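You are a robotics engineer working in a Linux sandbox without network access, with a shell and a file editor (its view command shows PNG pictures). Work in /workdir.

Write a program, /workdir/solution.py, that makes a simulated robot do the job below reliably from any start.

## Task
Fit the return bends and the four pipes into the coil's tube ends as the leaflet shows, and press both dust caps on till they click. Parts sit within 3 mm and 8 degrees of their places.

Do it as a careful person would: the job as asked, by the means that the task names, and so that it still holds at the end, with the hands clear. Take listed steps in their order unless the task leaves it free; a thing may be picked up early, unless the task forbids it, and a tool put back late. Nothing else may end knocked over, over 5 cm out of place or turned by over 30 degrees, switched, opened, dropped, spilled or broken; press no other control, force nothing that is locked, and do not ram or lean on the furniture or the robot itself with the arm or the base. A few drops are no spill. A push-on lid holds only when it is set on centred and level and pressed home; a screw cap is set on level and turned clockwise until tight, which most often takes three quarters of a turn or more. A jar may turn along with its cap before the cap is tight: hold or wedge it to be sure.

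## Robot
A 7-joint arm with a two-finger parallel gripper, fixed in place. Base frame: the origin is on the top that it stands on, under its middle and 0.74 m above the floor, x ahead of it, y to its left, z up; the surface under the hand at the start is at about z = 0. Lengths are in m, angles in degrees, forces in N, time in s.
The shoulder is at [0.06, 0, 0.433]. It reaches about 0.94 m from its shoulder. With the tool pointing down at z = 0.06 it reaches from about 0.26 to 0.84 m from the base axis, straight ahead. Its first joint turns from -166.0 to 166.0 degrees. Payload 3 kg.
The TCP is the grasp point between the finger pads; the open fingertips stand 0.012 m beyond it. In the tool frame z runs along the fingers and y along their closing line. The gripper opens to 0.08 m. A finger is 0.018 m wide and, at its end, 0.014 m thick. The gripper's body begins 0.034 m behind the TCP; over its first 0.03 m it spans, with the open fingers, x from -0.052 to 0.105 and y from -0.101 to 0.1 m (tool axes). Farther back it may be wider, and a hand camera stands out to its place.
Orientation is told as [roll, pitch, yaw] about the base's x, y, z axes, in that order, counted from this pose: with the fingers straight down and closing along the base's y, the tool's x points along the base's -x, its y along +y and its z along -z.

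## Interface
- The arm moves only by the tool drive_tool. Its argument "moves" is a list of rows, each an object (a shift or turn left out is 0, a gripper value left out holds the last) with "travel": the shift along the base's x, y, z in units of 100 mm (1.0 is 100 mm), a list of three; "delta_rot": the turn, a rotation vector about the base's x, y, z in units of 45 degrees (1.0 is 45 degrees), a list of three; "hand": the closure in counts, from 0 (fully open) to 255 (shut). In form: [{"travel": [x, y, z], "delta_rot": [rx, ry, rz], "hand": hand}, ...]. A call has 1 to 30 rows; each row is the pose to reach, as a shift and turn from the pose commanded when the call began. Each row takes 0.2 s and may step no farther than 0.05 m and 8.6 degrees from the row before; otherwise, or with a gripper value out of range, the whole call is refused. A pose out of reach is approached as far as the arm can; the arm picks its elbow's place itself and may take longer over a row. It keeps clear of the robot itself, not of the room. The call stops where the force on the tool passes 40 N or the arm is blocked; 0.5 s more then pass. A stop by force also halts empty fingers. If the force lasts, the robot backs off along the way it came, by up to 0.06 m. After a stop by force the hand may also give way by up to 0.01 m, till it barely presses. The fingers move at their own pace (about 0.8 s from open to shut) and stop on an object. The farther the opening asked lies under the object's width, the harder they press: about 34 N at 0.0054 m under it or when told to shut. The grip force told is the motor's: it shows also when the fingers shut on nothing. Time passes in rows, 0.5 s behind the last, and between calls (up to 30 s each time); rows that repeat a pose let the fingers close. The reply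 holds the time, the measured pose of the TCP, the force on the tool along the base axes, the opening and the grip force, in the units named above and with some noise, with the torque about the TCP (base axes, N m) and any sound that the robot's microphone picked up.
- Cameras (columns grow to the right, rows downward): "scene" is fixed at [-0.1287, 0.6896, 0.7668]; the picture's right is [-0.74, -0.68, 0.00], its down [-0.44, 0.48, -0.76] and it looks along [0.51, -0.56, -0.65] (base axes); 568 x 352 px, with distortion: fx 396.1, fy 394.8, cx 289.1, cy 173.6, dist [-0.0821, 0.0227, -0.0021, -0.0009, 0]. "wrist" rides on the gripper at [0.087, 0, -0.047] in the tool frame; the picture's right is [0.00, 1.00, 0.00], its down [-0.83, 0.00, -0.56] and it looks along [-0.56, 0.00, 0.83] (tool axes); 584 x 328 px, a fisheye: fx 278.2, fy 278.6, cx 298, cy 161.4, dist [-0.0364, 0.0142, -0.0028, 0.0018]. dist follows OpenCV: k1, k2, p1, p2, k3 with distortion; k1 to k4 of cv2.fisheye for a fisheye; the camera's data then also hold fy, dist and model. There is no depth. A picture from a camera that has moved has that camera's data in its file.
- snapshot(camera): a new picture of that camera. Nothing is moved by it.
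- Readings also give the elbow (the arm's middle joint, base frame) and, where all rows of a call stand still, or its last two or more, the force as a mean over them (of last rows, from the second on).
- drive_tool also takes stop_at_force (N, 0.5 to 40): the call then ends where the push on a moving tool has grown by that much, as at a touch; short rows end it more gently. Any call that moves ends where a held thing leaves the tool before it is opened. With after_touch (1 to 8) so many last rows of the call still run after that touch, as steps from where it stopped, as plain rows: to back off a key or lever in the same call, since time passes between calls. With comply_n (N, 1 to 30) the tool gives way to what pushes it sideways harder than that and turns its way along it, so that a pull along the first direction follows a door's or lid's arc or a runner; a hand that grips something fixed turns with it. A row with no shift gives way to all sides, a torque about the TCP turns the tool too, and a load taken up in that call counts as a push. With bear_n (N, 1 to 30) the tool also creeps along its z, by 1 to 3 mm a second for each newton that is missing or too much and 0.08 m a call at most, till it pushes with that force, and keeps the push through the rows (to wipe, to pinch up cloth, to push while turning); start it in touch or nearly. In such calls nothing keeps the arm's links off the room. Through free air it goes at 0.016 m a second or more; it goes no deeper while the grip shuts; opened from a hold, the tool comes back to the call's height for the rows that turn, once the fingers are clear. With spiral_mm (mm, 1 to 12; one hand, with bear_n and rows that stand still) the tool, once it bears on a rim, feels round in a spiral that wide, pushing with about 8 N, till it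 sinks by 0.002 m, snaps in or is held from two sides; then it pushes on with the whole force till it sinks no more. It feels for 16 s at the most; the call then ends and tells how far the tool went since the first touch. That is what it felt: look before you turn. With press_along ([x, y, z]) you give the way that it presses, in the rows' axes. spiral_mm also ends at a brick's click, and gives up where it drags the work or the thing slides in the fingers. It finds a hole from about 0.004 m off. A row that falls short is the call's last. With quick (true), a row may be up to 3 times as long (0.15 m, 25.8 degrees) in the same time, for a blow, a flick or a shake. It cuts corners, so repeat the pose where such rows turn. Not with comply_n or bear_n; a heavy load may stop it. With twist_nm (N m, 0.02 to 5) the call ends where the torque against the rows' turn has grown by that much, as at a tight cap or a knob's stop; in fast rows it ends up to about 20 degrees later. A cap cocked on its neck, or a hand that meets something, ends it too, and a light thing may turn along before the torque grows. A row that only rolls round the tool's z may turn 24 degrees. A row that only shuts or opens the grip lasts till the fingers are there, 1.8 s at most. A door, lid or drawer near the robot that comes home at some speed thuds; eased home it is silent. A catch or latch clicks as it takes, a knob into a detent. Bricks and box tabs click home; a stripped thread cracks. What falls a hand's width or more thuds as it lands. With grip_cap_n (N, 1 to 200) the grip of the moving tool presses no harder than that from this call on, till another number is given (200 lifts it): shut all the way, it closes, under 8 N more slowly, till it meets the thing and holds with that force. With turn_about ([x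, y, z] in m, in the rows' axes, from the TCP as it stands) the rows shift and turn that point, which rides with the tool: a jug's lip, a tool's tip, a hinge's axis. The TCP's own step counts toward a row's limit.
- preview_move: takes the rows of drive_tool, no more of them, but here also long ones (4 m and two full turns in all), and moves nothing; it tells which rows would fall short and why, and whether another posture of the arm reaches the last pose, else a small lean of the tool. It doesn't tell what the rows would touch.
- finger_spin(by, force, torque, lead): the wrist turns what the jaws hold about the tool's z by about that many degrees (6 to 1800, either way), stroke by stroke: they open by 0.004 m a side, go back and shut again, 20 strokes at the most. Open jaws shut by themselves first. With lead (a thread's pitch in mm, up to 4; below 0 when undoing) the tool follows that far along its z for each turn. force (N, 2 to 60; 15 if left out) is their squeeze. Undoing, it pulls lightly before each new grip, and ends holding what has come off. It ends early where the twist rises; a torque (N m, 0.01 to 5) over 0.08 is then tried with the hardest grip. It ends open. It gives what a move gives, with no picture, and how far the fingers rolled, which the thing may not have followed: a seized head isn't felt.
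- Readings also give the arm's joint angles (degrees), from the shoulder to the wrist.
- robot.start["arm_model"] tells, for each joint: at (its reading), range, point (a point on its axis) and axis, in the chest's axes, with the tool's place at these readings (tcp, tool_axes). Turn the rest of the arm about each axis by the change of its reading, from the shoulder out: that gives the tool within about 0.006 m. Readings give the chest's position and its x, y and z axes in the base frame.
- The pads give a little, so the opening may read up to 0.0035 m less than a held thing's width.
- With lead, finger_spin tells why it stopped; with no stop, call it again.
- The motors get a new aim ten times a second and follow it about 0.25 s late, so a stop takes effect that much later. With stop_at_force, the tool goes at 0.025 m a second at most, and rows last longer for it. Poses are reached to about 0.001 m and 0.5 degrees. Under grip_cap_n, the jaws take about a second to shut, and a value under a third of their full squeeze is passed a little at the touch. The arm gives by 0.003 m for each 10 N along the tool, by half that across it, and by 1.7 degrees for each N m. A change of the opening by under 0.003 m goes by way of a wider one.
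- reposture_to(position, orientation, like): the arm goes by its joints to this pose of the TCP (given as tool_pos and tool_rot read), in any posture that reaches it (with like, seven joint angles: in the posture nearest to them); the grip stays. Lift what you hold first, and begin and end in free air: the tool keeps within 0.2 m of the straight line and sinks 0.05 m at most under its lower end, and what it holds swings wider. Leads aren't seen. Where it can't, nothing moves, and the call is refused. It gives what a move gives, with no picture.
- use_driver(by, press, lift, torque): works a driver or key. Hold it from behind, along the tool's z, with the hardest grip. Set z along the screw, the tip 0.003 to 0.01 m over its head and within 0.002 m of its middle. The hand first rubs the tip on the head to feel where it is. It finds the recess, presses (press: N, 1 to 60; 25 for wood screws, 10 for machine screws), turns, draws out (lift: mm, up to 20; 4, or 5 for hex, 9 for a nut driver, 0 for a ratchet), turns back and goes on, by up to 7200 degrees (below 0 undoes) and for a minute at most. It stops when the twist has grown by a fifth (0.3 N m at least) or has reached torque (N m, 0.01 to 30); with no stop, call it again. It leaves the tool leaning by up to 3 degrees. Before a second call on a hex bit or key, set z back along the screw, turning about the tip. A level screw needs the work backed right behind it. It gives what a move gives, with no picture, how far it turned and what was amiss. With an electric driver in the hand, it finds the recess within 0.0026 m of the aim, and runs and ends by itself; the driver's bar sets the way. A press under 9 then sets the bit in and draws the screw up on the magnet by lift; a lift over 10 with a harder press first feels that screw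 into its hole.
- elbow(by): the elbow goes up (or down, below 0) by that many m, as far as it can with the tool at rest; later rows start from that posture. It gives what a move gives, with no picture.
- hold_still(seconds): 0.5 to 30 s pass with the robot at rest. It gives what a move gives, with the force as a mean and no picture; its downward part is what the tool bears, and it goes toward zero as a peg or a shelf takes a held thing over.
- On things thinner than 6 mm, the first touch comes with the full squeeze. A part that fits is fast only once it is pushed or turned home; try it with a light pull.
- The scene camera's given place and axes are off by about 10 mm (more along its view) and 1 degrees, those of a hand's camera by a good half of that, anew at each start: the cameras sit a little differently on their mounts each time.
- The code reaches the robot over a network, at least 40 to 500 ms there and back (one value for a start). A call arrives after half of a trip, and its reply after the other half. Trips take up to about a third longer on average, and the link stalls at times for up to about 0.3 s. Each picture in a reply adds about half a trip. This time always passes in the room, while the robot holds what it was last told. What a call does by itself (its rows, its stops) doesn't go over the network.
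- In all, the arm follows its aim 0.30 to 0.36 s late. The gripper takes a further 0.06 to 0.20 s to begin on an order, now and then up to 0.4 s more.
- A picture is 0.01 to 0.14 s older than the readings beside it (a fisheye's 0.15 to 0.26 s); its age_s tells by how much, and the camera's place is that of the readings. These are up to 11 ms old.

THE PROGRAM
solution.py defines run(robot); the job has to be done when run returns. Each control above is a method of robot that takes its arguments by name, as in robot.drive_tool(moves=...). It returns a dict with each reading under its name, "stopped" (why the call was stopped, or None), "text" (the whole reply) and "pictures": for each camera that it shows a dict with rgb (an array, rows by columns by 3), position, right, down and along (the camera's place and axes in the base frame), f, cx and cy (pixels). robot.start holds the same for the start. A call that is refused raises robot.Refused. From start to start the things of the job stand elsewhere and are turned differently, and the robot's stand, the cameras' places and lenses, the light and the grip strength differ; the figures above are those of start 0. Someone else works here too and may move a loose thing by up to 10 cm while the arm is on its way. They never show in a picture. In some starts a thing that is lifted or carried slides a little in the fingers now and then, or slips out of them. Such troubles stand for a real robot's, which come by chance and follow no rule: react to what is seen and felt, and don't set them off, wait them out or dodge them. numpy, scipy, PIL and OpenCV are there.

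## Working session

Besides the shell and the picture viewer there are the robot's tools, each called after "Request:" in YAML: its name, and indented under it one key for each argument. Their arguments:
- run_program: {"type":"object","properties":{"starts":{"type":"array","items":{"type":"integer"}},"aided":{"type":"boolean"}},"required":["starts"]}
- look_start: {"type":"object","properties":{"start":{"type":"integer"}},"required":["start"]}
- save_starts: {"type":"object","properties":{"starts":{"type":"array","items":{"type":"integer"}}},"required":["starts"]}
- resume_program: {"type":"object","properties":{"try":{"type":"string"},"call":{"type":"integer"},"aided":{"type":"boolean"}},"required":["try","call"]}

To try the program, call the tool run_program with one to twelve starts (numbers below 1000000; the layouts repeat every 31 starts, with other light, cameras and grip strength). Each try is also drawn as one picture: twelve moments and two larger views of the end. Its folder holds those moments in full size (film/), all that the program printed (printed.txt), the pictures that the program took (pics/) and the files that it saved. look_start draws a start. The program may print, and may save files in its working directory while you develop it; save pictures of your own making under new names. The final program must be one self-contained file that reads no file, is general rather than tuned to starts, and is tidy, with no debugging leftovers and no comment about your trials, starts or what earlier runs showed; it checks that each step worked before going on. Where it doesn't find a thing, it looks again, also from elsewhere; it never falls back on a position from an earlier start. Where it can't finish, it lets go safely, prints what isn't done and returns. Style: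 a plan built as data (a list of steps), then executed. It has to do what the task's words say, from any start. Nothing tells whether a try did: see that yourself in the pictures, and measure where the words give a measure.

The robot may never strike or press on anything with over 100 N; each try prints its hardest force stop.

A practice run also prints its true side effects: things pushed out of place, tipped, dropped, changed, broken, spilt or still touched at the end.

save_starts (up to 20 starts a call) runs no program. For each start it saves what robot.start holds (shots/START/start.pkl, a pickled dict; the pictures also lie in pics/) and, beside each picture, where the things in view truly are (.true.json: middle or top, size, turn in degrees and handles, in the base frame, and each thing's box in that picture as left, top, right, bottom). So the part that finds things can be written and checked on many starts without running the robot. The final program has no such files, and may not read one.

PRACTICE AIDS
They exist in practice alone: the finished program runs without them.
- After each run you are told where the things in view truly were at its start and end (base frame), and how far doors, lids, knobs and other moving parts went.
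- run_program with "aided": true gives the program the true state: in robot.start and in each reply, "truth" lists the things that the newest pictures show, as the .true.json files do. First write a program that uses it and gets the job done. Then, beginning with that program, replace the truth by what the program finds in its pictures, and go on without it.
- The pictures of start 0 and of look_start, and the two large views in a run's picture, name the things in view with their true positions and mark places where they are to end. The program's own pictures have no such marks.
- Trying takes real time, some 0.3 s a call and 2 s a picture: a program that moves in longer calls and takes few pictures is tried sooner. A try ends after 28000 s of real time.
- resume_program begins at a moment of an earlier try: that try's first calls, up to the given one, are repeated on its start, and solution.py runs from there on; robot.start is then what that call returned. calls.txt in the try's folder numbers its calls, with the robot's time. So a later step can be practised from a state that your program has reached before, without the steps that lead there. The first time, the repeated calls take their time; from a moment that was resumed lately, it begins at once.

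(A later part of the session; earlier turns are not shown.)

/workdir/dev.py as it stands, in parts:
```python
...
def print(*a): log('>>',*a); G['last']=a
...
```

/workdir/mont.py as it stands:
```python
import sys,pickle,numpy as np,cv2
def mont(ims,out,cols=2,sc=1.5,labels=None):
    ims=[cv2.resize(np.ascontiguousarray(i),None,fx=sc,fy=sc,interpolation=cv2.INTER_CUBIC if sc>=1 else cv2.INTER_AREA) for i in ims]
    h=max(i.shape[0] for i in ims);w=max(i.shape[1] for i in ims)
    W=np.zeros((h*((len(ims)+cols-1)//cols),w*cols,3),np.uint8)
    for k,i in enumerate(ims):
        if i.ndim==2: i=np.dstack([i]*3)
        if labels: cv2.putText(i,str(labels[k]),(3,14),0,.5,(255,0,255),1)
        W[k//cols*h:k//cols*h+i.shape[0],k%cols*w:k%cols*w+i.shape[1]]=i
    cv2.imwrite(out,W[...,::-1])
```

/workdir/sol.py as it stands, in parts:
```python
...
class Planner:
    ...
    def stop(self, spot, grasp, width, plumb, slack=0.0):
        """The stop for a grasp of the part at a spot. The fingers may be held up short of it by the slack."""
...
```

```bash
cd /workdir
cat snaps.py; python3 - <<'EOF'
L=[l.split() for l in open('/workdir/runs/050_start178/calls.txt')]
import itertools
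out=[];n=0
for k,g in itertools.groupby(L,key=lambda l:l[3][0]):
    g=list(g); out.append((f'[{g[0][0]}]' if k=='p' else '')+k+(str(len(g)) if len(g)>1 else ''))
print(' '.join(out)[:6000])
EOF
```

```text
# snaps.py RUN_start lo hi : montage of the snapshots between those calls
from mont import mont
import cv2,glob,sys,json,numpy as np
r=sys.argv[1]; lo,hi=map(int,sys.argv[2:4])
C=[int(l.split()[0]) for l in open(f'runs/{r}/calls.txt') if 'snapshot' in l]
fs=sorted(glob.glob(f'runs/{r}/pics/*_wrist.png'),key=lambda f:int(f.split('/')[-1].split('_')[0]))[1:]
sel=[(c,f) for c,f in zip(C,fs) if lo<=c<=hi]
for c,f in sel: j=json.load(open(f[:-3]+'json')); print(c,np.round(j['position'],3),np.round(j['along'],2))
mont([cv2.imread(f)[...,::-1].copy() for c,f in sel],sys.argv[4],3,0.9,[str(c) for c,f in sel])
d r h s r h s r h s r h s r h s r h s r h s r3 h s r3 h s r2 h s r h s r3 h s r h s r h s r4 h s r h s r h s r [64]p d s d4 r4 [75]p d9 h s r2 [89]p d s d5 r4 [101]p d6 r6 [114]p d8 r2 h s r3 h s r2 h s d r h s r h s r2 h s r2 [149]p d s d6 r9 [167]p d9 h s r2 [181]p d s d4 r6 [194]p d7 h s r2 [206]p d s d6 r3 [218]p d8 h s r2 [231]p d s d4 r4 [242]p d9 h s r2 [256]p d s d8 r11 [278]p d7 h s r2 [290]p d s d6 r18 [317]p d6 r4 [328]p d7 r h s r2 h s r h s d r2 h s r h s r2 h s r2 [360]p d s d6 r8 [377]p d9 r h s r h s r h s r h s r h s r h s r h s r h s r h s r2 h s r2 h s r h s r2 h s r2 h s r4 h s r3 h s r2 h s r3 h s r3 h s r2 h s r h s r2 h s r2 [471]p d s d6 r h s r2 h s r h s r2 [492]p d s d8 r2 h s r2 h s r h s r2 [516]p d s d6 r h s r2 h s r2 h s r2 [538]p d s d9 r h s r2 h s r h s r2 [562]p d s d6 r4 [575]p d6 r2 h s r h s r h s r h s r h s r2 h s r2 [604]p d s d7 r h s r h s r h s r h s r2 h s r2 h s r [635]p d s d6 r2 h s r h s r h s r h s r h s r2 h s r2 [666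]p d s d5 r h s r2 h s r h s r2 h s r2 h s r2 h s r2 [698]p d s d5 r2 h s r2 h s r2 h s r h s r h s r2 h s r2 [730]p d s d7 r h s r h s r h s r h s r h s r2 h s r [760]p d s d7 r2 h s r2 h s r h s r2 h s r h s r2 h s r2 [794]p d s d5 r h s r h s r h s r2 h s r h s r2 h s r2 [824]p d s d8 r6 [841]p d10 r h s r2 h s r2 h s r2 [865]p d s d4 r9 [881]p d11 h s r2 [897]p d s d8 r9 [917]p d10 h s r4 [934]p d s d10 r h s r h s r2 h s r2 [959]p d s d6 r11 [979]p d9 r h s r h s r2 h s r2 [1001]p d s d6 r4 [1014]p d10 r2 h s r2 h s r2 h s r2 [1039]p d s d4 r6 [1052]p d9 h s r h s r h s r2 h s r h s r h s r2 h s r h s r2 h s r3 h s r h s r h s r h s r2 h s r h s r2 h s r2 h s r2 h s r h s r h s r2 h s r2 h s r h s r2 h s r h s r h s r h s r2 h s r h s r h s r h s r h s r h s r h s r h s r2 h s r h s r h s r2 h s r h s r h s r h s r2 h s r h s r h s r h s r3 h s r h s r h s r h s r h s r h s r h s r h s r5 h s r5 h s r h s r2 h s r h s r2 h s r2 h s r2 h s r h s r4 h s r4 h s r2 h s r h s r3 h s r h s r3 h s r h s r h s r2 h s r h s r h s r3 h s r h s r2 h s r h s r h s r h s r h s r h s r h s r h s r h s r h s r3 h s r3 h s r h s r3 h s r h s r h s r h s r3 h s r h s r2 h s r h s r2 h s r2 h s r h s r3 h s r h s r h s r2 h s r4 h s r h s r h s r2 h s r h s r h s r2 h s r h s r h s r h s r h s r h s r3 h s r h s r h s r h s r h s r h s r h s r h s r2 h s r h s r3 h s r2 h s r h s r2 h s r h s r h s r2 h s r3 h s r3 h s r h s r2 h s r h s r3 h s r h s d4 r2 h s r h s r h s r2 h s r3 h s r2 h s r h s r h s r h s r h s r h s r2 h s r2 h s r h s r h s r h s d
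```

View /workdir/runs/050_start178/film.png

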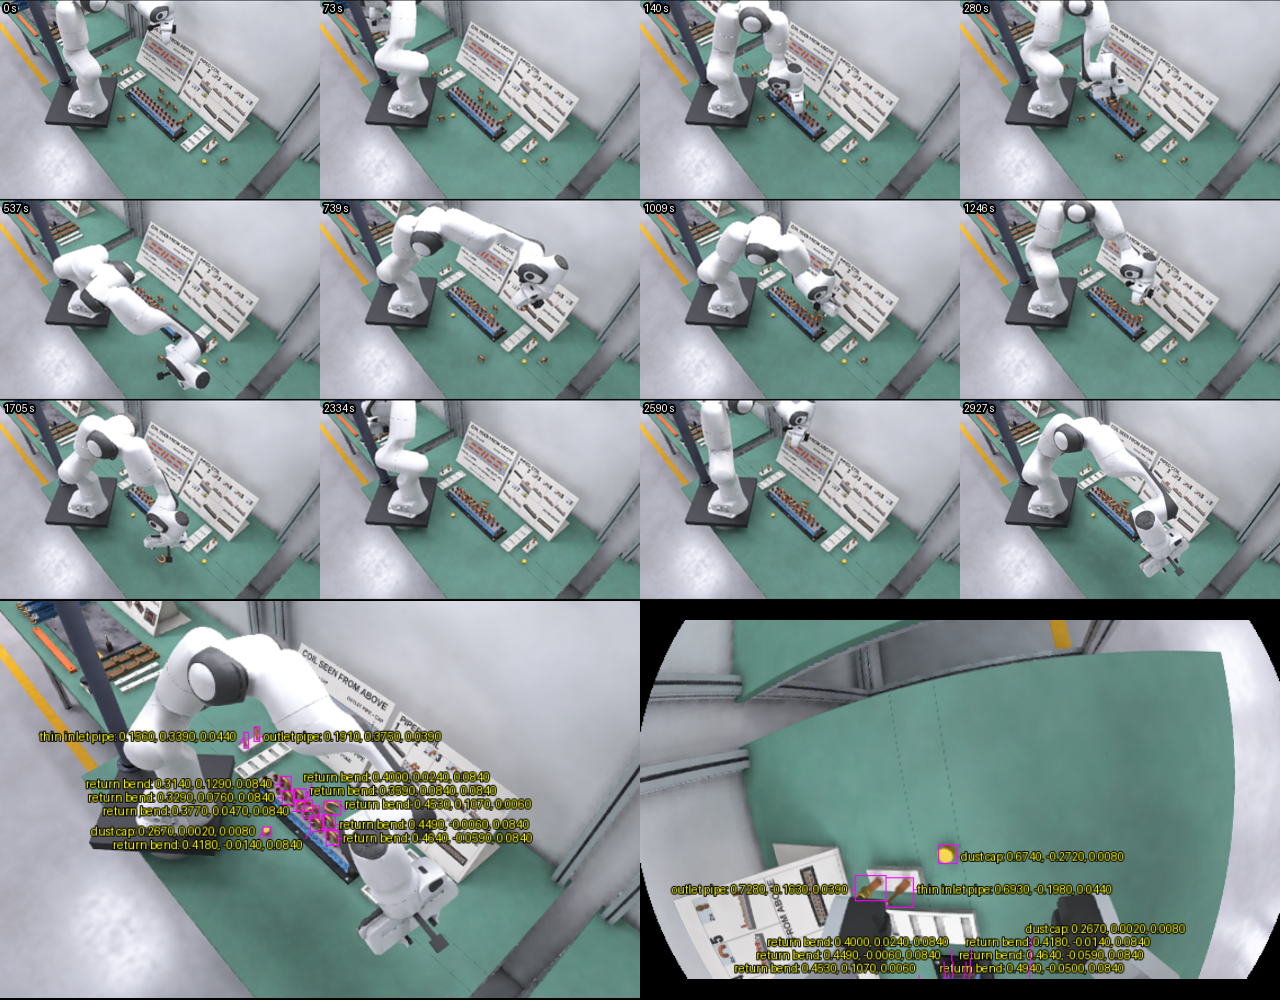

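```bash
cd /workdir; python3 snaps.py 050_start178 384 412 pics/m1.png >/dev/null; python3 snaps.py 050_start178 470 545 pics/m2.png >/dev/null;  python3 snaps.py 050_start178 604 700 pics/m3.png >/dev/null; cat src/e_vision.py
```

```text
# ---------------------------------------------------------------- seeing

WARM = 0.075  # copper, brass and yellow are warmer than this; all else on the bench is not
UNSEEN = 0.5  # the match of a part that is hidden: it speaks neither for nor against it
CELL = 0.004  # the step of lattices that are searched
ROBOT_BOXES = [PEDESTAL, ((-0.1, -0.1, 0), (0.135, 0.1, 0.5))]


def sample(image, uv):
    flat = np.float32(uv).reshape(-1, 2)
    rows = np.zeros((len(flat) // 256 + 1, 256, 2), np.float32)
    rows.reshape(-1, 2)[:len(flat)] = flat
    return cv2.remap(image, rows, None, cv2.INTER_LINEAR).ravel()[:len(flat)].reshape(uv.shape[:-1])


def disc(radius):
    return cv2.getStructuringElement(cv2.MORPH_ELLIPSE, (2 * radius + 1,) * 2)


def behind(eye, points, boxes):
    """Which points lie in or behind one of the boxes."""
    rays = points.reshape(-1, 3) - eye
    hidden = np.zeros(len(rays), bool)
    slowness = 1 / (rays.T + 1e-12)
    span = rays.min(0, initial=0), rays.max(0, initial=0)
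    for low, high in np.array(boxes) - eye:
        if (high > span[0]).all() and (low < span[1]).all():
            a, b = low[:, None] * slowness, high[:, None] * slowness
            hidden |= np.minimum(a, b).max(0, initial=0) < np.maximum(a, b).min(0, initial=1)
    return hidden.reshape(points.shape[:-1])


def robust_fit(misses, x, give, scale):
    """Moves x to where the misses are least, heeding those beyond scale less and keeping x within about give of 0."""
    stiffness = 2 / give ** 2
    for _ in range(4):
        miss = misses(x)
        rates = np.array([misses(x + 1e-6 * step) - miss for step in np.eye(len(x))]) * 1e6
        weighted = rates / (1 + (miss / scale) ** 2)
        x = x - np.linalg.solve(weighted @ rates.T + np.diag(stiffness), weighted @ miss + stiffness * x)
    return x


@dataclass(eq=False)
class Camera:
    """What all views of a run share."""
    mount: np.ndarray = field(default_factory=CAMERA_MOUNT.copy)
    greens: list = field(default_factory=list)  # the bench top's colour in each picture
    bench: Bench = None

    def balanced(self, rgb):
        """The picture without its colour cast, judged by the green bench top."""
        pixels = np.float32(rgb[::4, ::4].reshape(-1, 3))
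        green = pixels[(pixels[:, 1] > 1.15 * pixels[:, 0] + 8) & (pixels[:, 1] > pixels[:, 2])]
        if len(green) > len(pixels) / 8:
            self.greens.append(np.median(green / green[:, 1:2], 0))
        return rgb * np.float32((0.7, 1, 0.86) / np.median(self.greens, 0) if self.greens else (1, 1, 1))


class View:
    """One picture of the wrist camera."""

    def __init__(self, camera, picture, tool, gap):
        self.camera, self.tool, self.gap = camera, tool, gap
        self.focal, self.centre = np.array([picture["f"], picture["fy"]]), np.array([picture["cx"], picture["cy"]])
        self.distortion = np.r_[picture["dist"][::-1], 1]
        red, green, blue = cv2.split(cv2.GaussianBlur(camera.balanced(np.asarray(picture["rgb"])), (0, 0), 0.6))
        total = red + green + blue + 30
        self.light, self.glow = 0.3 * red + 0.6 * green + 0.1 * blue, red - 0.25 * green - 0.75 * blue
        self.warmth = self.glow / total
        self.warm = cv2.morphologyEx(np.uint8(self.warmth > WARM), cv2.MORPH_CLOSE, disc(2))
        self.yellow = np.uint8((green - blue > 0.2 * total) & (green > 0.7 * red))
        self.green = np.uint8((green - red > 0.055 * total) & (green > blue))
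        self.lit = cv2.circle(np.zeros_like(self.warm), tuple(map(int, self.centre)), int(1.02 * picture["f"]), 1, -1)
        self.lit = cv2.erode(self.lit, disc(3), borderValue=0)

    @property
    def eye(self):
        return apply(self.tool, self.camera.mount[:3, 3])

    def pixels(self, local):
        """Where points given in the camera's frame appear."""
        aside = np.hypot(local[..., 0], local[..., 1]) + 1e-12
        off_axis = np.minimum(np.arctan2(aside, local[..., 2]), 1.5)
        scale = off_axis * np.polyval(self.distortion, off_axis ** 2) / aside
        return local[..., :2] * scale[..., None] * self.focal + self.centre

    def project(self, points):
        return self.pixels(apply(inv(self.tool @ self.camera.mount), points))

    def sees(self, points, tool=None):
        """Which points show in this picture, or would with the tool in another pose."""
        tool = self.tool if tool is None else tool
        lens = tool @ self.camera.mount
        seen = sample(self.lit, self.pixels(apply(inv(lens), points))) > 0
        screens = [(tool, hand_boxes(self.gap)), (pose(), ROBOT_BOXES)]
        for frame, boxes in screens + ([(self.camera.bench.frame, FIXTURES)] if self.camera.bench else []):
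            seen[seen] = ~behind(apply(inv(frame), lens[:3, 3]), apply(inv(frame), points[seen]), boxes)
        return seen

    def paint(self, *stacks):
        """A mask of stacks of convex pieces."""
        mask = np.zeros_like(self.warm)
        for pieces in stacks:
            for uv in self.project(pieces):
                if length(uv - self.centre).min() < 1.1 * self.focal[0]:
                    cv2.fillConvexPoly(mask, cv2.convexHull(np.int32(uv * 16)), 1, shift=4)
        return mask

    def known(self, parts):
        """A mask of the coil's own warm pieces and of the given parts."""
        fixed = [(TUBE_END + TUBES[:, None, None]).reshape(-1, 48, 3), np.array([corners(*box) for box in BRACKETS])]
        return self.paint(*[apply(self.camera.bench.frame, pieces) for pieces in fixed], *[p.pieces for p in parts])

    def strange(self, parts):
        """A mask of what is warm and none of the known things."""
        return self.warm & (1 - cv2.dilate(self.known(parts), disc(3)))

    def outline(self, pieces):
        """Points on the silhouette of a stack of convex pieces, and its outward normals there."""
        points, normals, hulls = [], [], []
        for piece, uv in zip(pieces, self.project(pieces)):
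            a = cv2.convexHull(np.float32(uv), returnPoints=False)[:, 0]
            b = np.roll(a, -1)
            sides = uv[b] - uv[a]
            outward, marks = unit(sides[:, ::-1] * (1, -1)), np.r_[0, np.cumsum(length(sides))]
            share, side = np.modf(np.interp(np.arange(0, marks[-1], 2.0), marks, np.arange(len(marks))))
            side = side.astype(int) % len(a)
            points.append(piece[a[side]] + share[:, None] * (piece[b[side]] - piece[a[side]]))
            normals.append(outward[side])
            hulls.append((outward, dot(outward, uv[a])))
        points, normals = np.concatenate(points), np.concatenate(normals)
        beside = self.project(points) + 0.15 * normals
        outer = np.all([(beside @ outward.T - offsets).max(1) > 0 for outward, offsets in hulls], 0)
        return points[outer], normals[outer]

    def edges(self, pieces, clutter, reach):
        """Matches the silhouette with the edges of warm areas, up to reach pixels away.

        Gives the matched points, their edge pixels and normals, and how many points should have shown."""
        points, normals = self.outline(pieces)
        uv = self.project(points)
        shows = self.sees(points) & (sample(clutter, uv + 3.5 * normals) == 0)
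        points, normals, uv = points[shows], normals[shows], uv[shows]
        steps = np.arange(-reach - 2.5, reach + 2.6, 0.5)
        lines = uv[:, None] + steps[:, None] * normals[:, None]
        glow, warm = sample(self.glow, lines), sample(self.warmth, lines) > WARM
        fall = glow[:, 3:-7] + glow[:, 4:-6] - glow[:, 6:-4] - glow[:, 7:-3]
        leaves = warm[:, :-10] & ~warm[:, 10:]
        rows, edge = np.arange(len(uv)), np.clip(np.argmax(fall * leaves, 1), 1, fall.shape[1] - 2)
        before, at, after = fall[rows, edge - 1], fall[rows, edge], fall[rows, edge + 1]
        found = leaves[rows, edge] & (at >= np.maximum(np.maximum(before, after), 12))
        offset = steps[edge + 5] + 0.25 * (before - after) / np.minimum(before - 2 * at + after, -1e-6)
        return points[found], (uv + offset[:, None] * normals)[found], normals[found], len(points)


def pattern_scores(view, frame, count, yaws):
    """How well the 24 tube ends show (1 at best), for each yaw and for each spot of a lattice round a frame."""
    gaps = np.array([tube(row, column) for row in (FRONT, BACK) for column in [-1, 12, *np.arange(-0.5, 12)]])
    weights = np.r_[np.full(len(TUBES), 0.5 / len(TUBES)), np.full(len(gaps), -0.5 / len(gaps))]
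    span, size = CELL * np.arange(-count - 60, count + 61), 2 * count + 1
    plane = apply(frame, grid(span, span, [RIM_Z - 0.007]))
    seen = view.sees(plane) & (angle(view.eye - plane, Z) < 55)
    flat = np.float32((2.0 * sample(view.warm, view.project(plane)) - 1) * seen).reshape(len(span), -1)
    flat = cv2.GaussianBlur(flat, (0, 0), 0.6)
    for yaw in yaws:
        offsets = 60 + np.rint(np.r_[TUBES, gaps] @ turn(Z, yaw).T / CELL).astype(int)
        yield sum(float(w) * flat[i:i + size, j:j + size] for w, (i, j, _) in zip(weights, offsets))


def peak(scores):
    """The best score of a lattice, and where it lies."""
    cell = np.array(np.unravel_index(scores.argmax(), scores.shape)) - len(scores) // 2
    return scores.max(), np.r_[CELL * cell, 0]


def spot_coil(view):
    """How well the coil shows anywhere in a view, and the bench frame that this gives."""
    below = view.eye * (1, 1, 0)
    peaks = [peak(scores) for scores in pattern_scores(view, pose(below), 130, range(180))]
    yaw = np.argmax([score for score, _ in peaks])
    score, middle = peaks[yaw][0], below + peaks[yaw][1]
    return score, pose(middle, turn(Z, yaw if dot(turn(Z, yaw) @ X, middle - SHOULDER) > 0 else yaw + 180))


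def align(camera, views):
    """Shifts the camera's mount and the bench frame to where all views agree on the pattern of tube ends."""
    camera.mount, frame = CAMERA_MOUNT, camera.bench.frame
    scores = [next(pattern_scores(view, frame, 26, [0])) for view in views]

    def agreed(offset):
        shifts = [(inv(frame) @ view.tool)[:2, :3] @ offset / CELL for view in views]
        return peak(sum(ndimage.shift(s, shift, order=1) for s, shift in zip(scores, shifts)) / len(views))

    span = np.arange(-0.021, 0.022, 0.003)
    offset = max(grid(span, span, span[1::3]), key=lambda offset: agreed(offset)[0] - 100 * dot(offset, offset))
    camera.mount, camera.bench.frame = shifted(CAMERA_MOUNT, offset), frame @ pose(agreed(offset)[1])


def calibrate(camera, views, reaches):
    """Fits the camera's mount and the bench frame to the tube ends. Gives the worst tube's share of matched outline."""
    def bench_frame(x):
        return pose(x[:3], turn(Z, np.degrees(x[3])))

    def misses(x):
        tubes, mount = bench_frame(x), nudged(CAMERA_MOUNT, x[4:])
        return np.concatenate([dot(view.pixels(apply(inv(view.tool @ mount) @ tubes, m[:, :3])) - m[:, 3:5], m[:, 5:7])
                               for view, m in zip(views, matches)])

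    frame, offset = camera.bench.frame, inv(CAMERA_MOUNT) @ camera.mount
    x = np.r_[frame[:3, 3], np.radians(heading(frame[:3, 0])), offset[:3, 3], np.radians(rotvec(pose(), offset))]
    give = np.array([10, 10, 0.0002, 100] + [0.001] * 3 + [0.002] * 3)
    for reach in reaches:
        ends = apply(camera.bench.frame, TUBE_END + TUBES[:, None, None])
        matches, expected = [], np.zeros(len(TUBES))
        for view in views:
            clutter, rows = view.known([]), [np.zeros((0, 8))]
            for k in np.flatnonzero(view.sees(ends[:, -1, -1]) & (angle(view.eye - ends[:, -1, -1], Z) < 55)):
                points, uv, normals, count = view.edges(ends[k], clutter, reach)
                rows.append(np.c_[camera.bench.local(points), uv, normals, np.full(len(uv), k)])
                expected[k] += count
            matches.append(np.concatenate(rows))
        x = robust_fit(misses, x, give, reach / 3)
        camera.bench.frame, camera.mount = bench_frame(x), nudged(CAMERA_MOUNT, x[4:])
    close = np.concatenate(matches)[np.abs(misses(x)) < 1.2, 7].astype(int)
    return (np.bincount(close, minlength=len(TUBES)) / (expected + 5)).min()


def map_bench(bench, views):
    """Finds the cards' feet and the bench top's extent from where the green top shows."""
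    cell = 4
    x, y = [MAP_CORNER[k] + np.arange(0, MAP_SIZE[k], cell) / 1000 for k in (0, 1)]
    plane = apply(bench.frame, grid(x, y, [0]))
    green = np.any([sample(view.green & view.lit, view.project(plane)) for view in views], 0).reshape(len(x), len(y))
    covered = cv2.morphologyEx(np.uint8(~green), cv2.MORPH_OPEN, np.ones((12, 12), np.uint8)) > 0
    cards = (covered & (x[:, None] > 0.155)) | (x[:, None] > WALL_X)
    feet = ndimage.grey_closing(x[cards.argmax(0)], 110 // cell)  # what is narrower than this is no card
    bench.card_foot = np.repeat(ndimage.minimum_filter1d(feet, 3), cell) - cell / 1000
    bench.bare = plane[ndimage.distance_transform_edt(~covered).ravel() * cell > 50]


def refine(part, views, others, give, frame=None, reaches=(5, 3, 2)):
    """Fits a part's pose to its outline. Gives the pose and the share of the outline that matches.

    give tells how far the pose may be off along (m) and about (degrees) the axes of frame."""
    frame = pose(part.middle) if frame is None else frame
    give, change = np.r_[give[:3], np.radians(give[3:])], np.zeros(6)
    shape = apply(inv(frame), part.pieces)
    clutter = [view.known(others) for view in views]

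    def misses(x):
        return np.concatenate([dot(view.project(apply(nudged(frame, x), points)) - uv, normals)
                               for view, (points, uv, normals) in zip(views, matches)])

    for reach in reaches:
        at, matches, expected = nudged(frame, change), [], 0
        for view, mask in zip(views, clutter):
            points, uv, normals, count = view.edges(apply(at, shape), mask | view.paint(apply(at, shape)), reach)
            matches.append((apply(inv(at), points), uv, normals))
            expected += count
        if expected < 15:
            return part.pose, UNSEEN
        change = robust_fit(misses, change, give, reach / 3)
    return nudged(frame, change) @ inv(frame) @ part.pose, np.sum(np.abs(misses(change)) < 1.3) / expected


def clouds(views, parts, voxels):
    """Clusters of the voxels that look warm from all sides and belong to none of the known things."""
    masks = [view.strange(parts) for view in views]
    voxels = voxels[sum(sample(mask, view.project(voxels)) for view, mask in zip(views, masks)) >= 2]
    votes, vetoes, rays = 0, 0, 0
    for view, mask in zip(views, masks):
        uv, seen = view.project(voxels), view.sees(voxels) & (length(voxels - view.eye) < 0.65)
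        vote = seen & (sample(mask, uv) > 0)
        votes, rays = votes + vote, rays + unit(voxels - view.eye) * vote[:, None]
        vetoes = vetoes + (seen & (sample(cv2.dilate(view.warm, disc(1)), uv) == 0))
    voxels = voxels[(votes >= 2 + 3 * vetoes) & (length(rays) < 0.985 * votes)]
    if not len(voxels):
        return []
    cells = np.rint((voxels - voxels.min(0)) / 0.005).astype(int)
    filled = np.zeros(cells.max(0) + 1, bool)
    filled[tuple(cells.T)] = True
    labels = ndimage.label(filled, np.ones((3, 3, 3)))[0][tuple(cells.T)]
    found = [voxels[labels == label] for label in np.flatnonzero(np.bincount(labels) >= 20)]
    return sorted(found, key=len, reverse=True)


def best_views(views, points, count=5):
    """The nearest views of the points, from different sides."""
    rays = np.reshape([view.eye for view in views], (-1, 3)) - points.mean(0)
    merit = np.array([view.sees(points).mean() ** 2 for view in views]) / length(rays) * (length(rays) < 0.65)
    chosen = []
    while len(chosen) < count and merit.max(initial=0) > 0.1:
        chosen.append(merit.argmax())
        merit = merit * np.clip(angle(rays, rays[chosen[-1]]) / 30, 0, 1)
    return [views[k] for k in chosen]


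def rough_poses(kind, seeds, cloud, views, others):
    """Of the seed poses, those that come to cover the cloud's pixels best while staying inside the warm areas."""
    radii, evidence = kind.balls[:, 3], []
    for view in views:
        uv = view.project(cloud)
        uv = uv[sample(view.strange(others), uv) > 0]
        depth = cv2.distanceTransform(view.warm, cv2.DIST_L2, 5) - cv2.distanceTransform(1 - view.warm, cv2.DIST_L2, 5)
        evidence.append((view, uv[::len(uv) // 30 + 1], depth, length(cloud.mean(0) - view.eye) / view.focal[0]))

    def misses(poses):
        balls, rows = apply(poses, kind.balls[:, :3] - kind.middle), []
        for view, pixels, depth, metres in evidence:
            uv = view.project(balls)
            rows.append((radii - sample(depth, uv) * metres) * view.sees(balls))
            rows.append((length(uv[..., None, :, :] - pixels[:, None]) * metres - radii).min(-1))
        rows.append(2 * (0.8 * radii - balls[..., 2]))
        return np.log1p(np.maximum(np.concatenate(rows, -1), 0) / 0.004)

    poses = seeds @ pose(kind.middle)
    poses = poses[np.argsort(length(misses(poses)))[:len(seeds) // 50 + 4]]
    steps = np.diag([0.0005] * 3 + [0.025] * 3)
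    for _ in range(10):
        miss = misses(poses)
        rates = misses(nudged(poses[:, None], steps)) - miss[:, None]
        change = np.linalg.solve(rates @ rates.swapaxes(1, 2) + 0.03 * np.eye(6), -rates @ miss[..., None])
        poses = nudged(poses, change[..., 0] @ steps)
    chosen = []
    for T in poses[np.argsort(length(misses(poses)))] @ pose(-kind.middle):
        if all(angle(T[:3, 2], other[:3, 2]) > 25 for other in chosen):
            chosen.append(T)
    return chosen[:2]


def tidied(kind, T, bench):
    """The pose, set exactly into a stable pose on the bench where it nearly is in one; and whether it was."""
    if kind is not BEND:
        across = np.cross(Z, T[:3, 2]) if 30 < angle(T[:3, 2], Z) < 150 else np.cross(bench.frame[:3, 1], T[:3, 2])
        T = pose(T[:3, 3], np.c_[unit(across), unit(np.cross(T[:3, 2], across)), T[:3, 2]])
    elif T[2, 1] < 0:
        T = T @ pose(axes=turn(Z, 180))
    for rest in kind.rests:
        stable = pose(bench.frame[2, 3] * Z, turn(Z, heading(T[:3, 0]))) @ rest
        offset = apply(T, kind.middle) - apply(stable, kind.middle)
        if apart(stable, T)[1] < (20 if kind is CAP else 6) and abs(offset[2]) < 0.0025:
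            return shifted(stable, offset * (1, 1, 0)), True
    return T, False


LOOSE = np.array([0.005, 0.005, 0.005, 10, 10, 10])
RESTING = np.array([0.005, 0.005, 0.0001, 0.1, 0.1, 10])


def openness(face, views):
    """How much the views speak for an end of a cap being the open one, which is darker inside than on its rim."""
    votes = 0
    for view in views:
        facing = dot(unit(view.eye - face[:3, 3]), -face[:3, 2])
        inside, rim = [view.project(apply(face, ring(radius, 0))) for radius in (3.5, 9)]
        if facing > 0.25 and view.sees(face[None, :3, 3])[0]:
            ratio = np.median(sample(view.light, inside)) / (np.median(sample(view.light, rim)) + 1)
            votes += facing ** 2 * np.clip(0.82 - ratio, -0.2, 0.2)
    return votes


def measured(part, views, others):
    """The part as the views show it, and the share of its outline that matches."""
    fitted, match = refine(part, views, others, LOOSE)
    if part.kind is CAP:
        fitted = max(fitted, fitted @ CAP.rests[2], key=lambda T: openness(T, views) + 0.001 * T[2, 2])
    fitted, resting = tidied(part.kind, fitted, views[0].camera.bench)
    if resting:
        fitted, match = refine(Part(part.kind, fitted), views, others, RESTING, reaches=(2,))
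    return Part(part.kind, fitted), match


def identify(cloud, views, kinds, others):
    """The part of one of these kinds that a cloud is, or None."""
    views = best_views(views, cloud)
    if len(views) < 2:
        return None
    yellow = np.mean([sample(view.yellow, view.project(cloud)).mean() for view in views])
    kinds, best = [kind for kind in kinds if (yellow > 0.25 if kind is CAP else yellow < 0.7)], (None, 0.55)
    for thorough in (False, True):
        for kind in kinds:
            axes = np.concatenate([turn(Z, np.arange(0, 360, 15)) @ rest[:3, :3] for rest in kind.rests[:2]])
            middles = cloud.mean(0)
            if thorough:
                axes = Rotation.random(1200, random_state=0).as_matrix()
                middles = middles + (np.resize(cloud, (1200, 3)) - middles) * np.linspace(0, 1, 1200)[:, None] ** 2
            for rough in rough_poses(kind, pose(middles, axes) @ pose(-kind.middle), cloud, views, others):
                for slide in (0, *either_way(0.007, 0.014)) if kind in (OUTLET, INLET) else (0,):
                    found = measured(Part(kind, rough @ pose(slide * Z)), views, others)
                    best = found if found[1] > best[1] else best
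                if best[1] > 0.8:
                    return best[0]
    return best[0]
```

View /workdir/pics/m2.png

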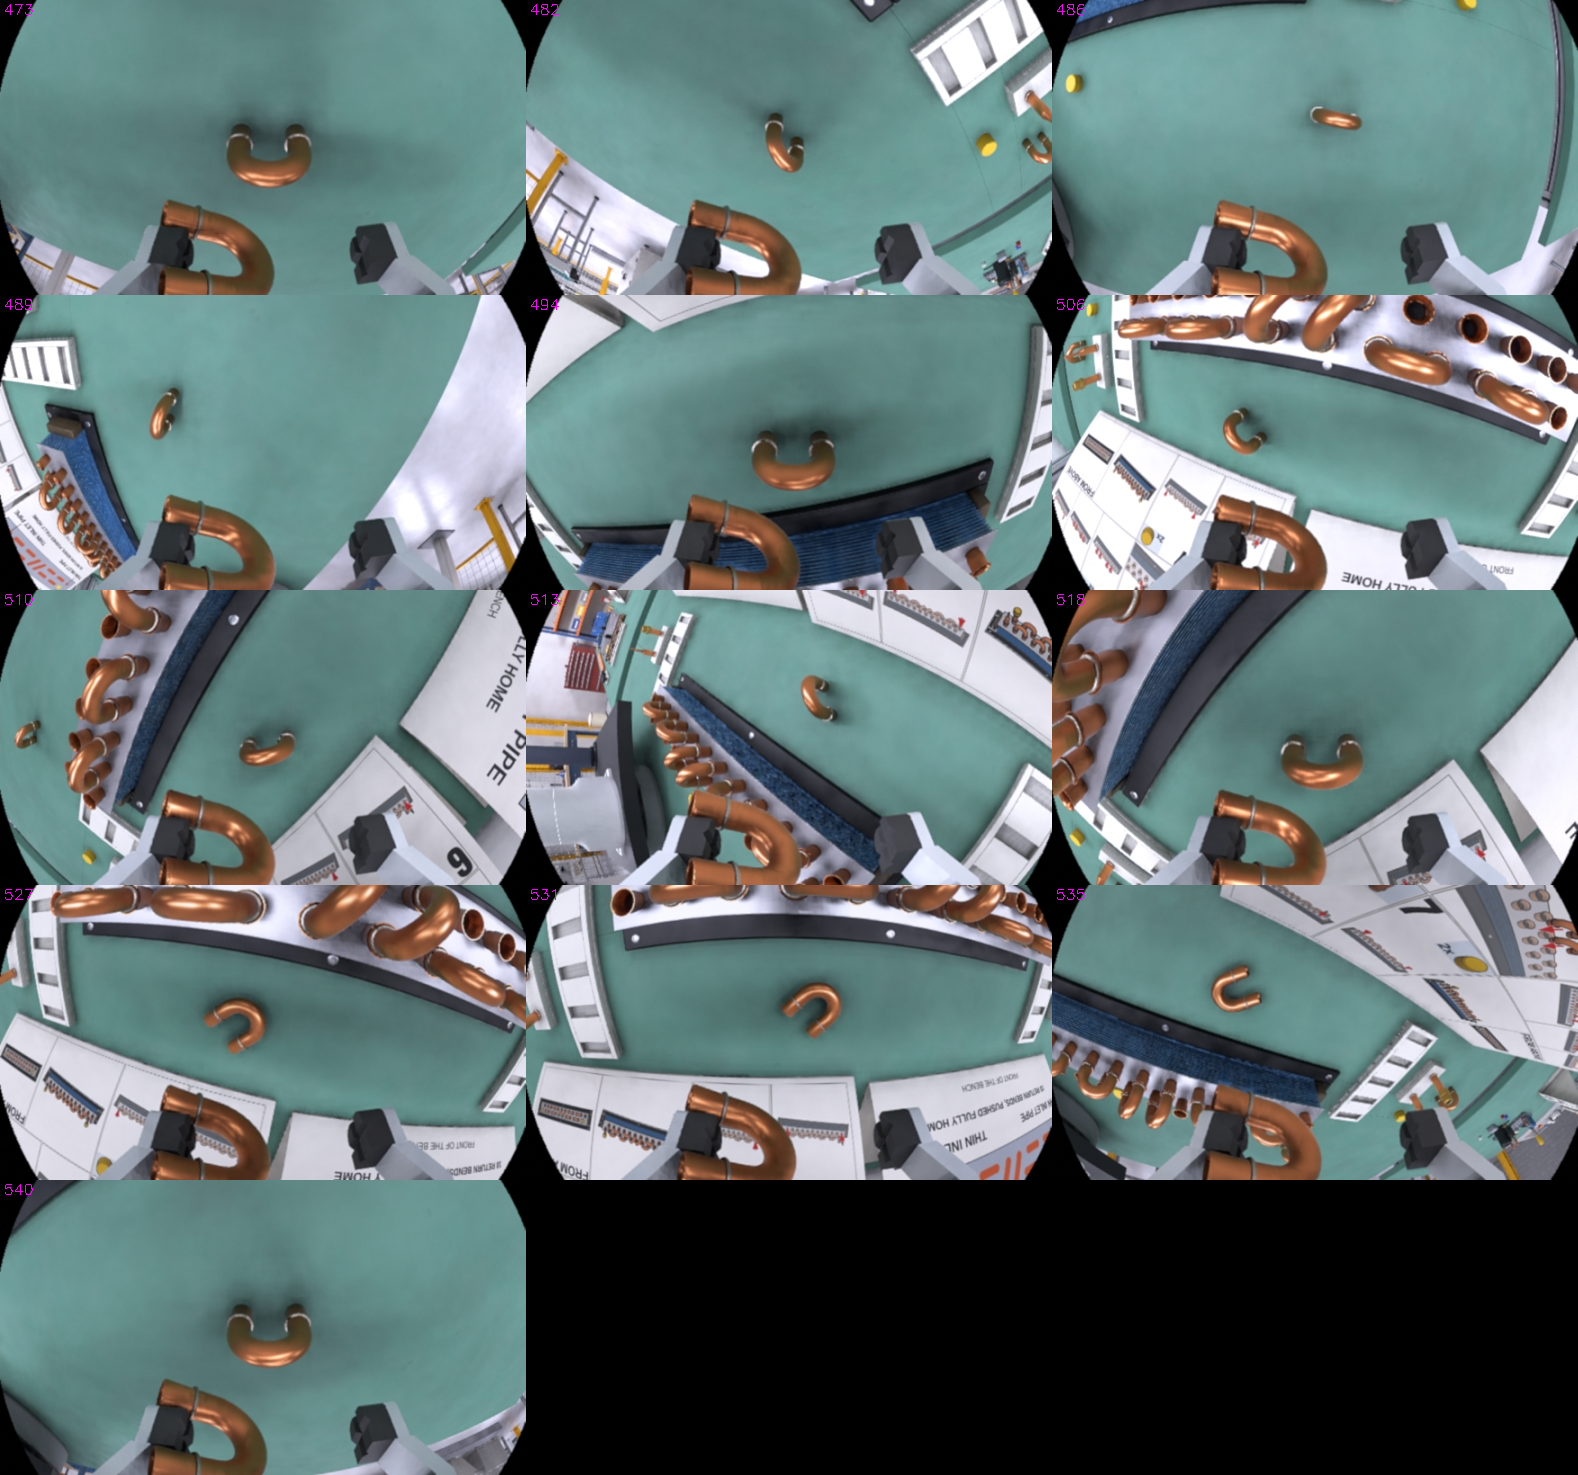

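```bash
cd /workdir; python3 snaps.py 050_start178 330 396 pics/m1.png >/dev/null; python3 snaps.py 050_start178 930 1072 pics/m3.png >/dev/null; sed -n 375,390p runs/050_start178/calls.txt; sed -n 1058,1070p runs/050_start178/calls.txt;  python3 - <<'EOF'
L=[l.split() for l in open('/workdir/runs/050_start178/calls.txt')]
print([(b[0],round(float(b[1])-float(a[1]))) for a,b in zip(L,L[1:]) if float(b[1])-float(a[1])>9])
EOF
```

```text
375 589.6 s reposture_to
376 590.8 s reposture_to
377 590.9 s preview_move
378 593.4 s drive_tool
379 594.5 s drive_tool
380 595.5 s drive_tool
381 597.2 s drive_tool
382 598.3 s drive_tool
383 600.2 s drive_tool
384 612.6 s drive_tool
385 615.8 s drive_tool
386 617.3 s drive_tool
387 623.9 s reposture_to
388 625.0 s hold_still
389 625.0 s snapshot
390 628.8 s reposture_to
1058 1811.1 s drive_tool
1059 1812.0 s drive_tool
1060 1813.3 s drive_tool
1061 1816.9 s drive_tool
1062 1817.9 s hold_still
1063 1818.0 s snapshot
1064 1834.4 s reposture_to
1065 1835.4 s hold_still
1066 1835.5 s snapshot
1067 1837.3 s reposture_to
1068 1838.4 s hold_still
1069 1838.5 s snapshot
1070 1842.0 s reposture_to
[('63', 17), ('384', 12), ('469', 18), ('602', 12), ('634', 11), ('664', 24), ('696', 22), ('728', 17), ('759', 12), ('792', 13), ('822', 13), ('930', 12), ('957', 12), ('1064', 16), ('1091', 16), ('1120', 16), ('1148', 16), ('1173', 16), ('1199', 15), ('1226', 14), ('1258', 17), ('1292', 16), ('1322', 18), ('1349', 14), ('1377', 17), ('1406', 16), ('1435', 16), ('1464', 16), ('1490', 16), ('1518', 16), ('1548', 17), ('1567', 16), ('1596', 17)]
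```

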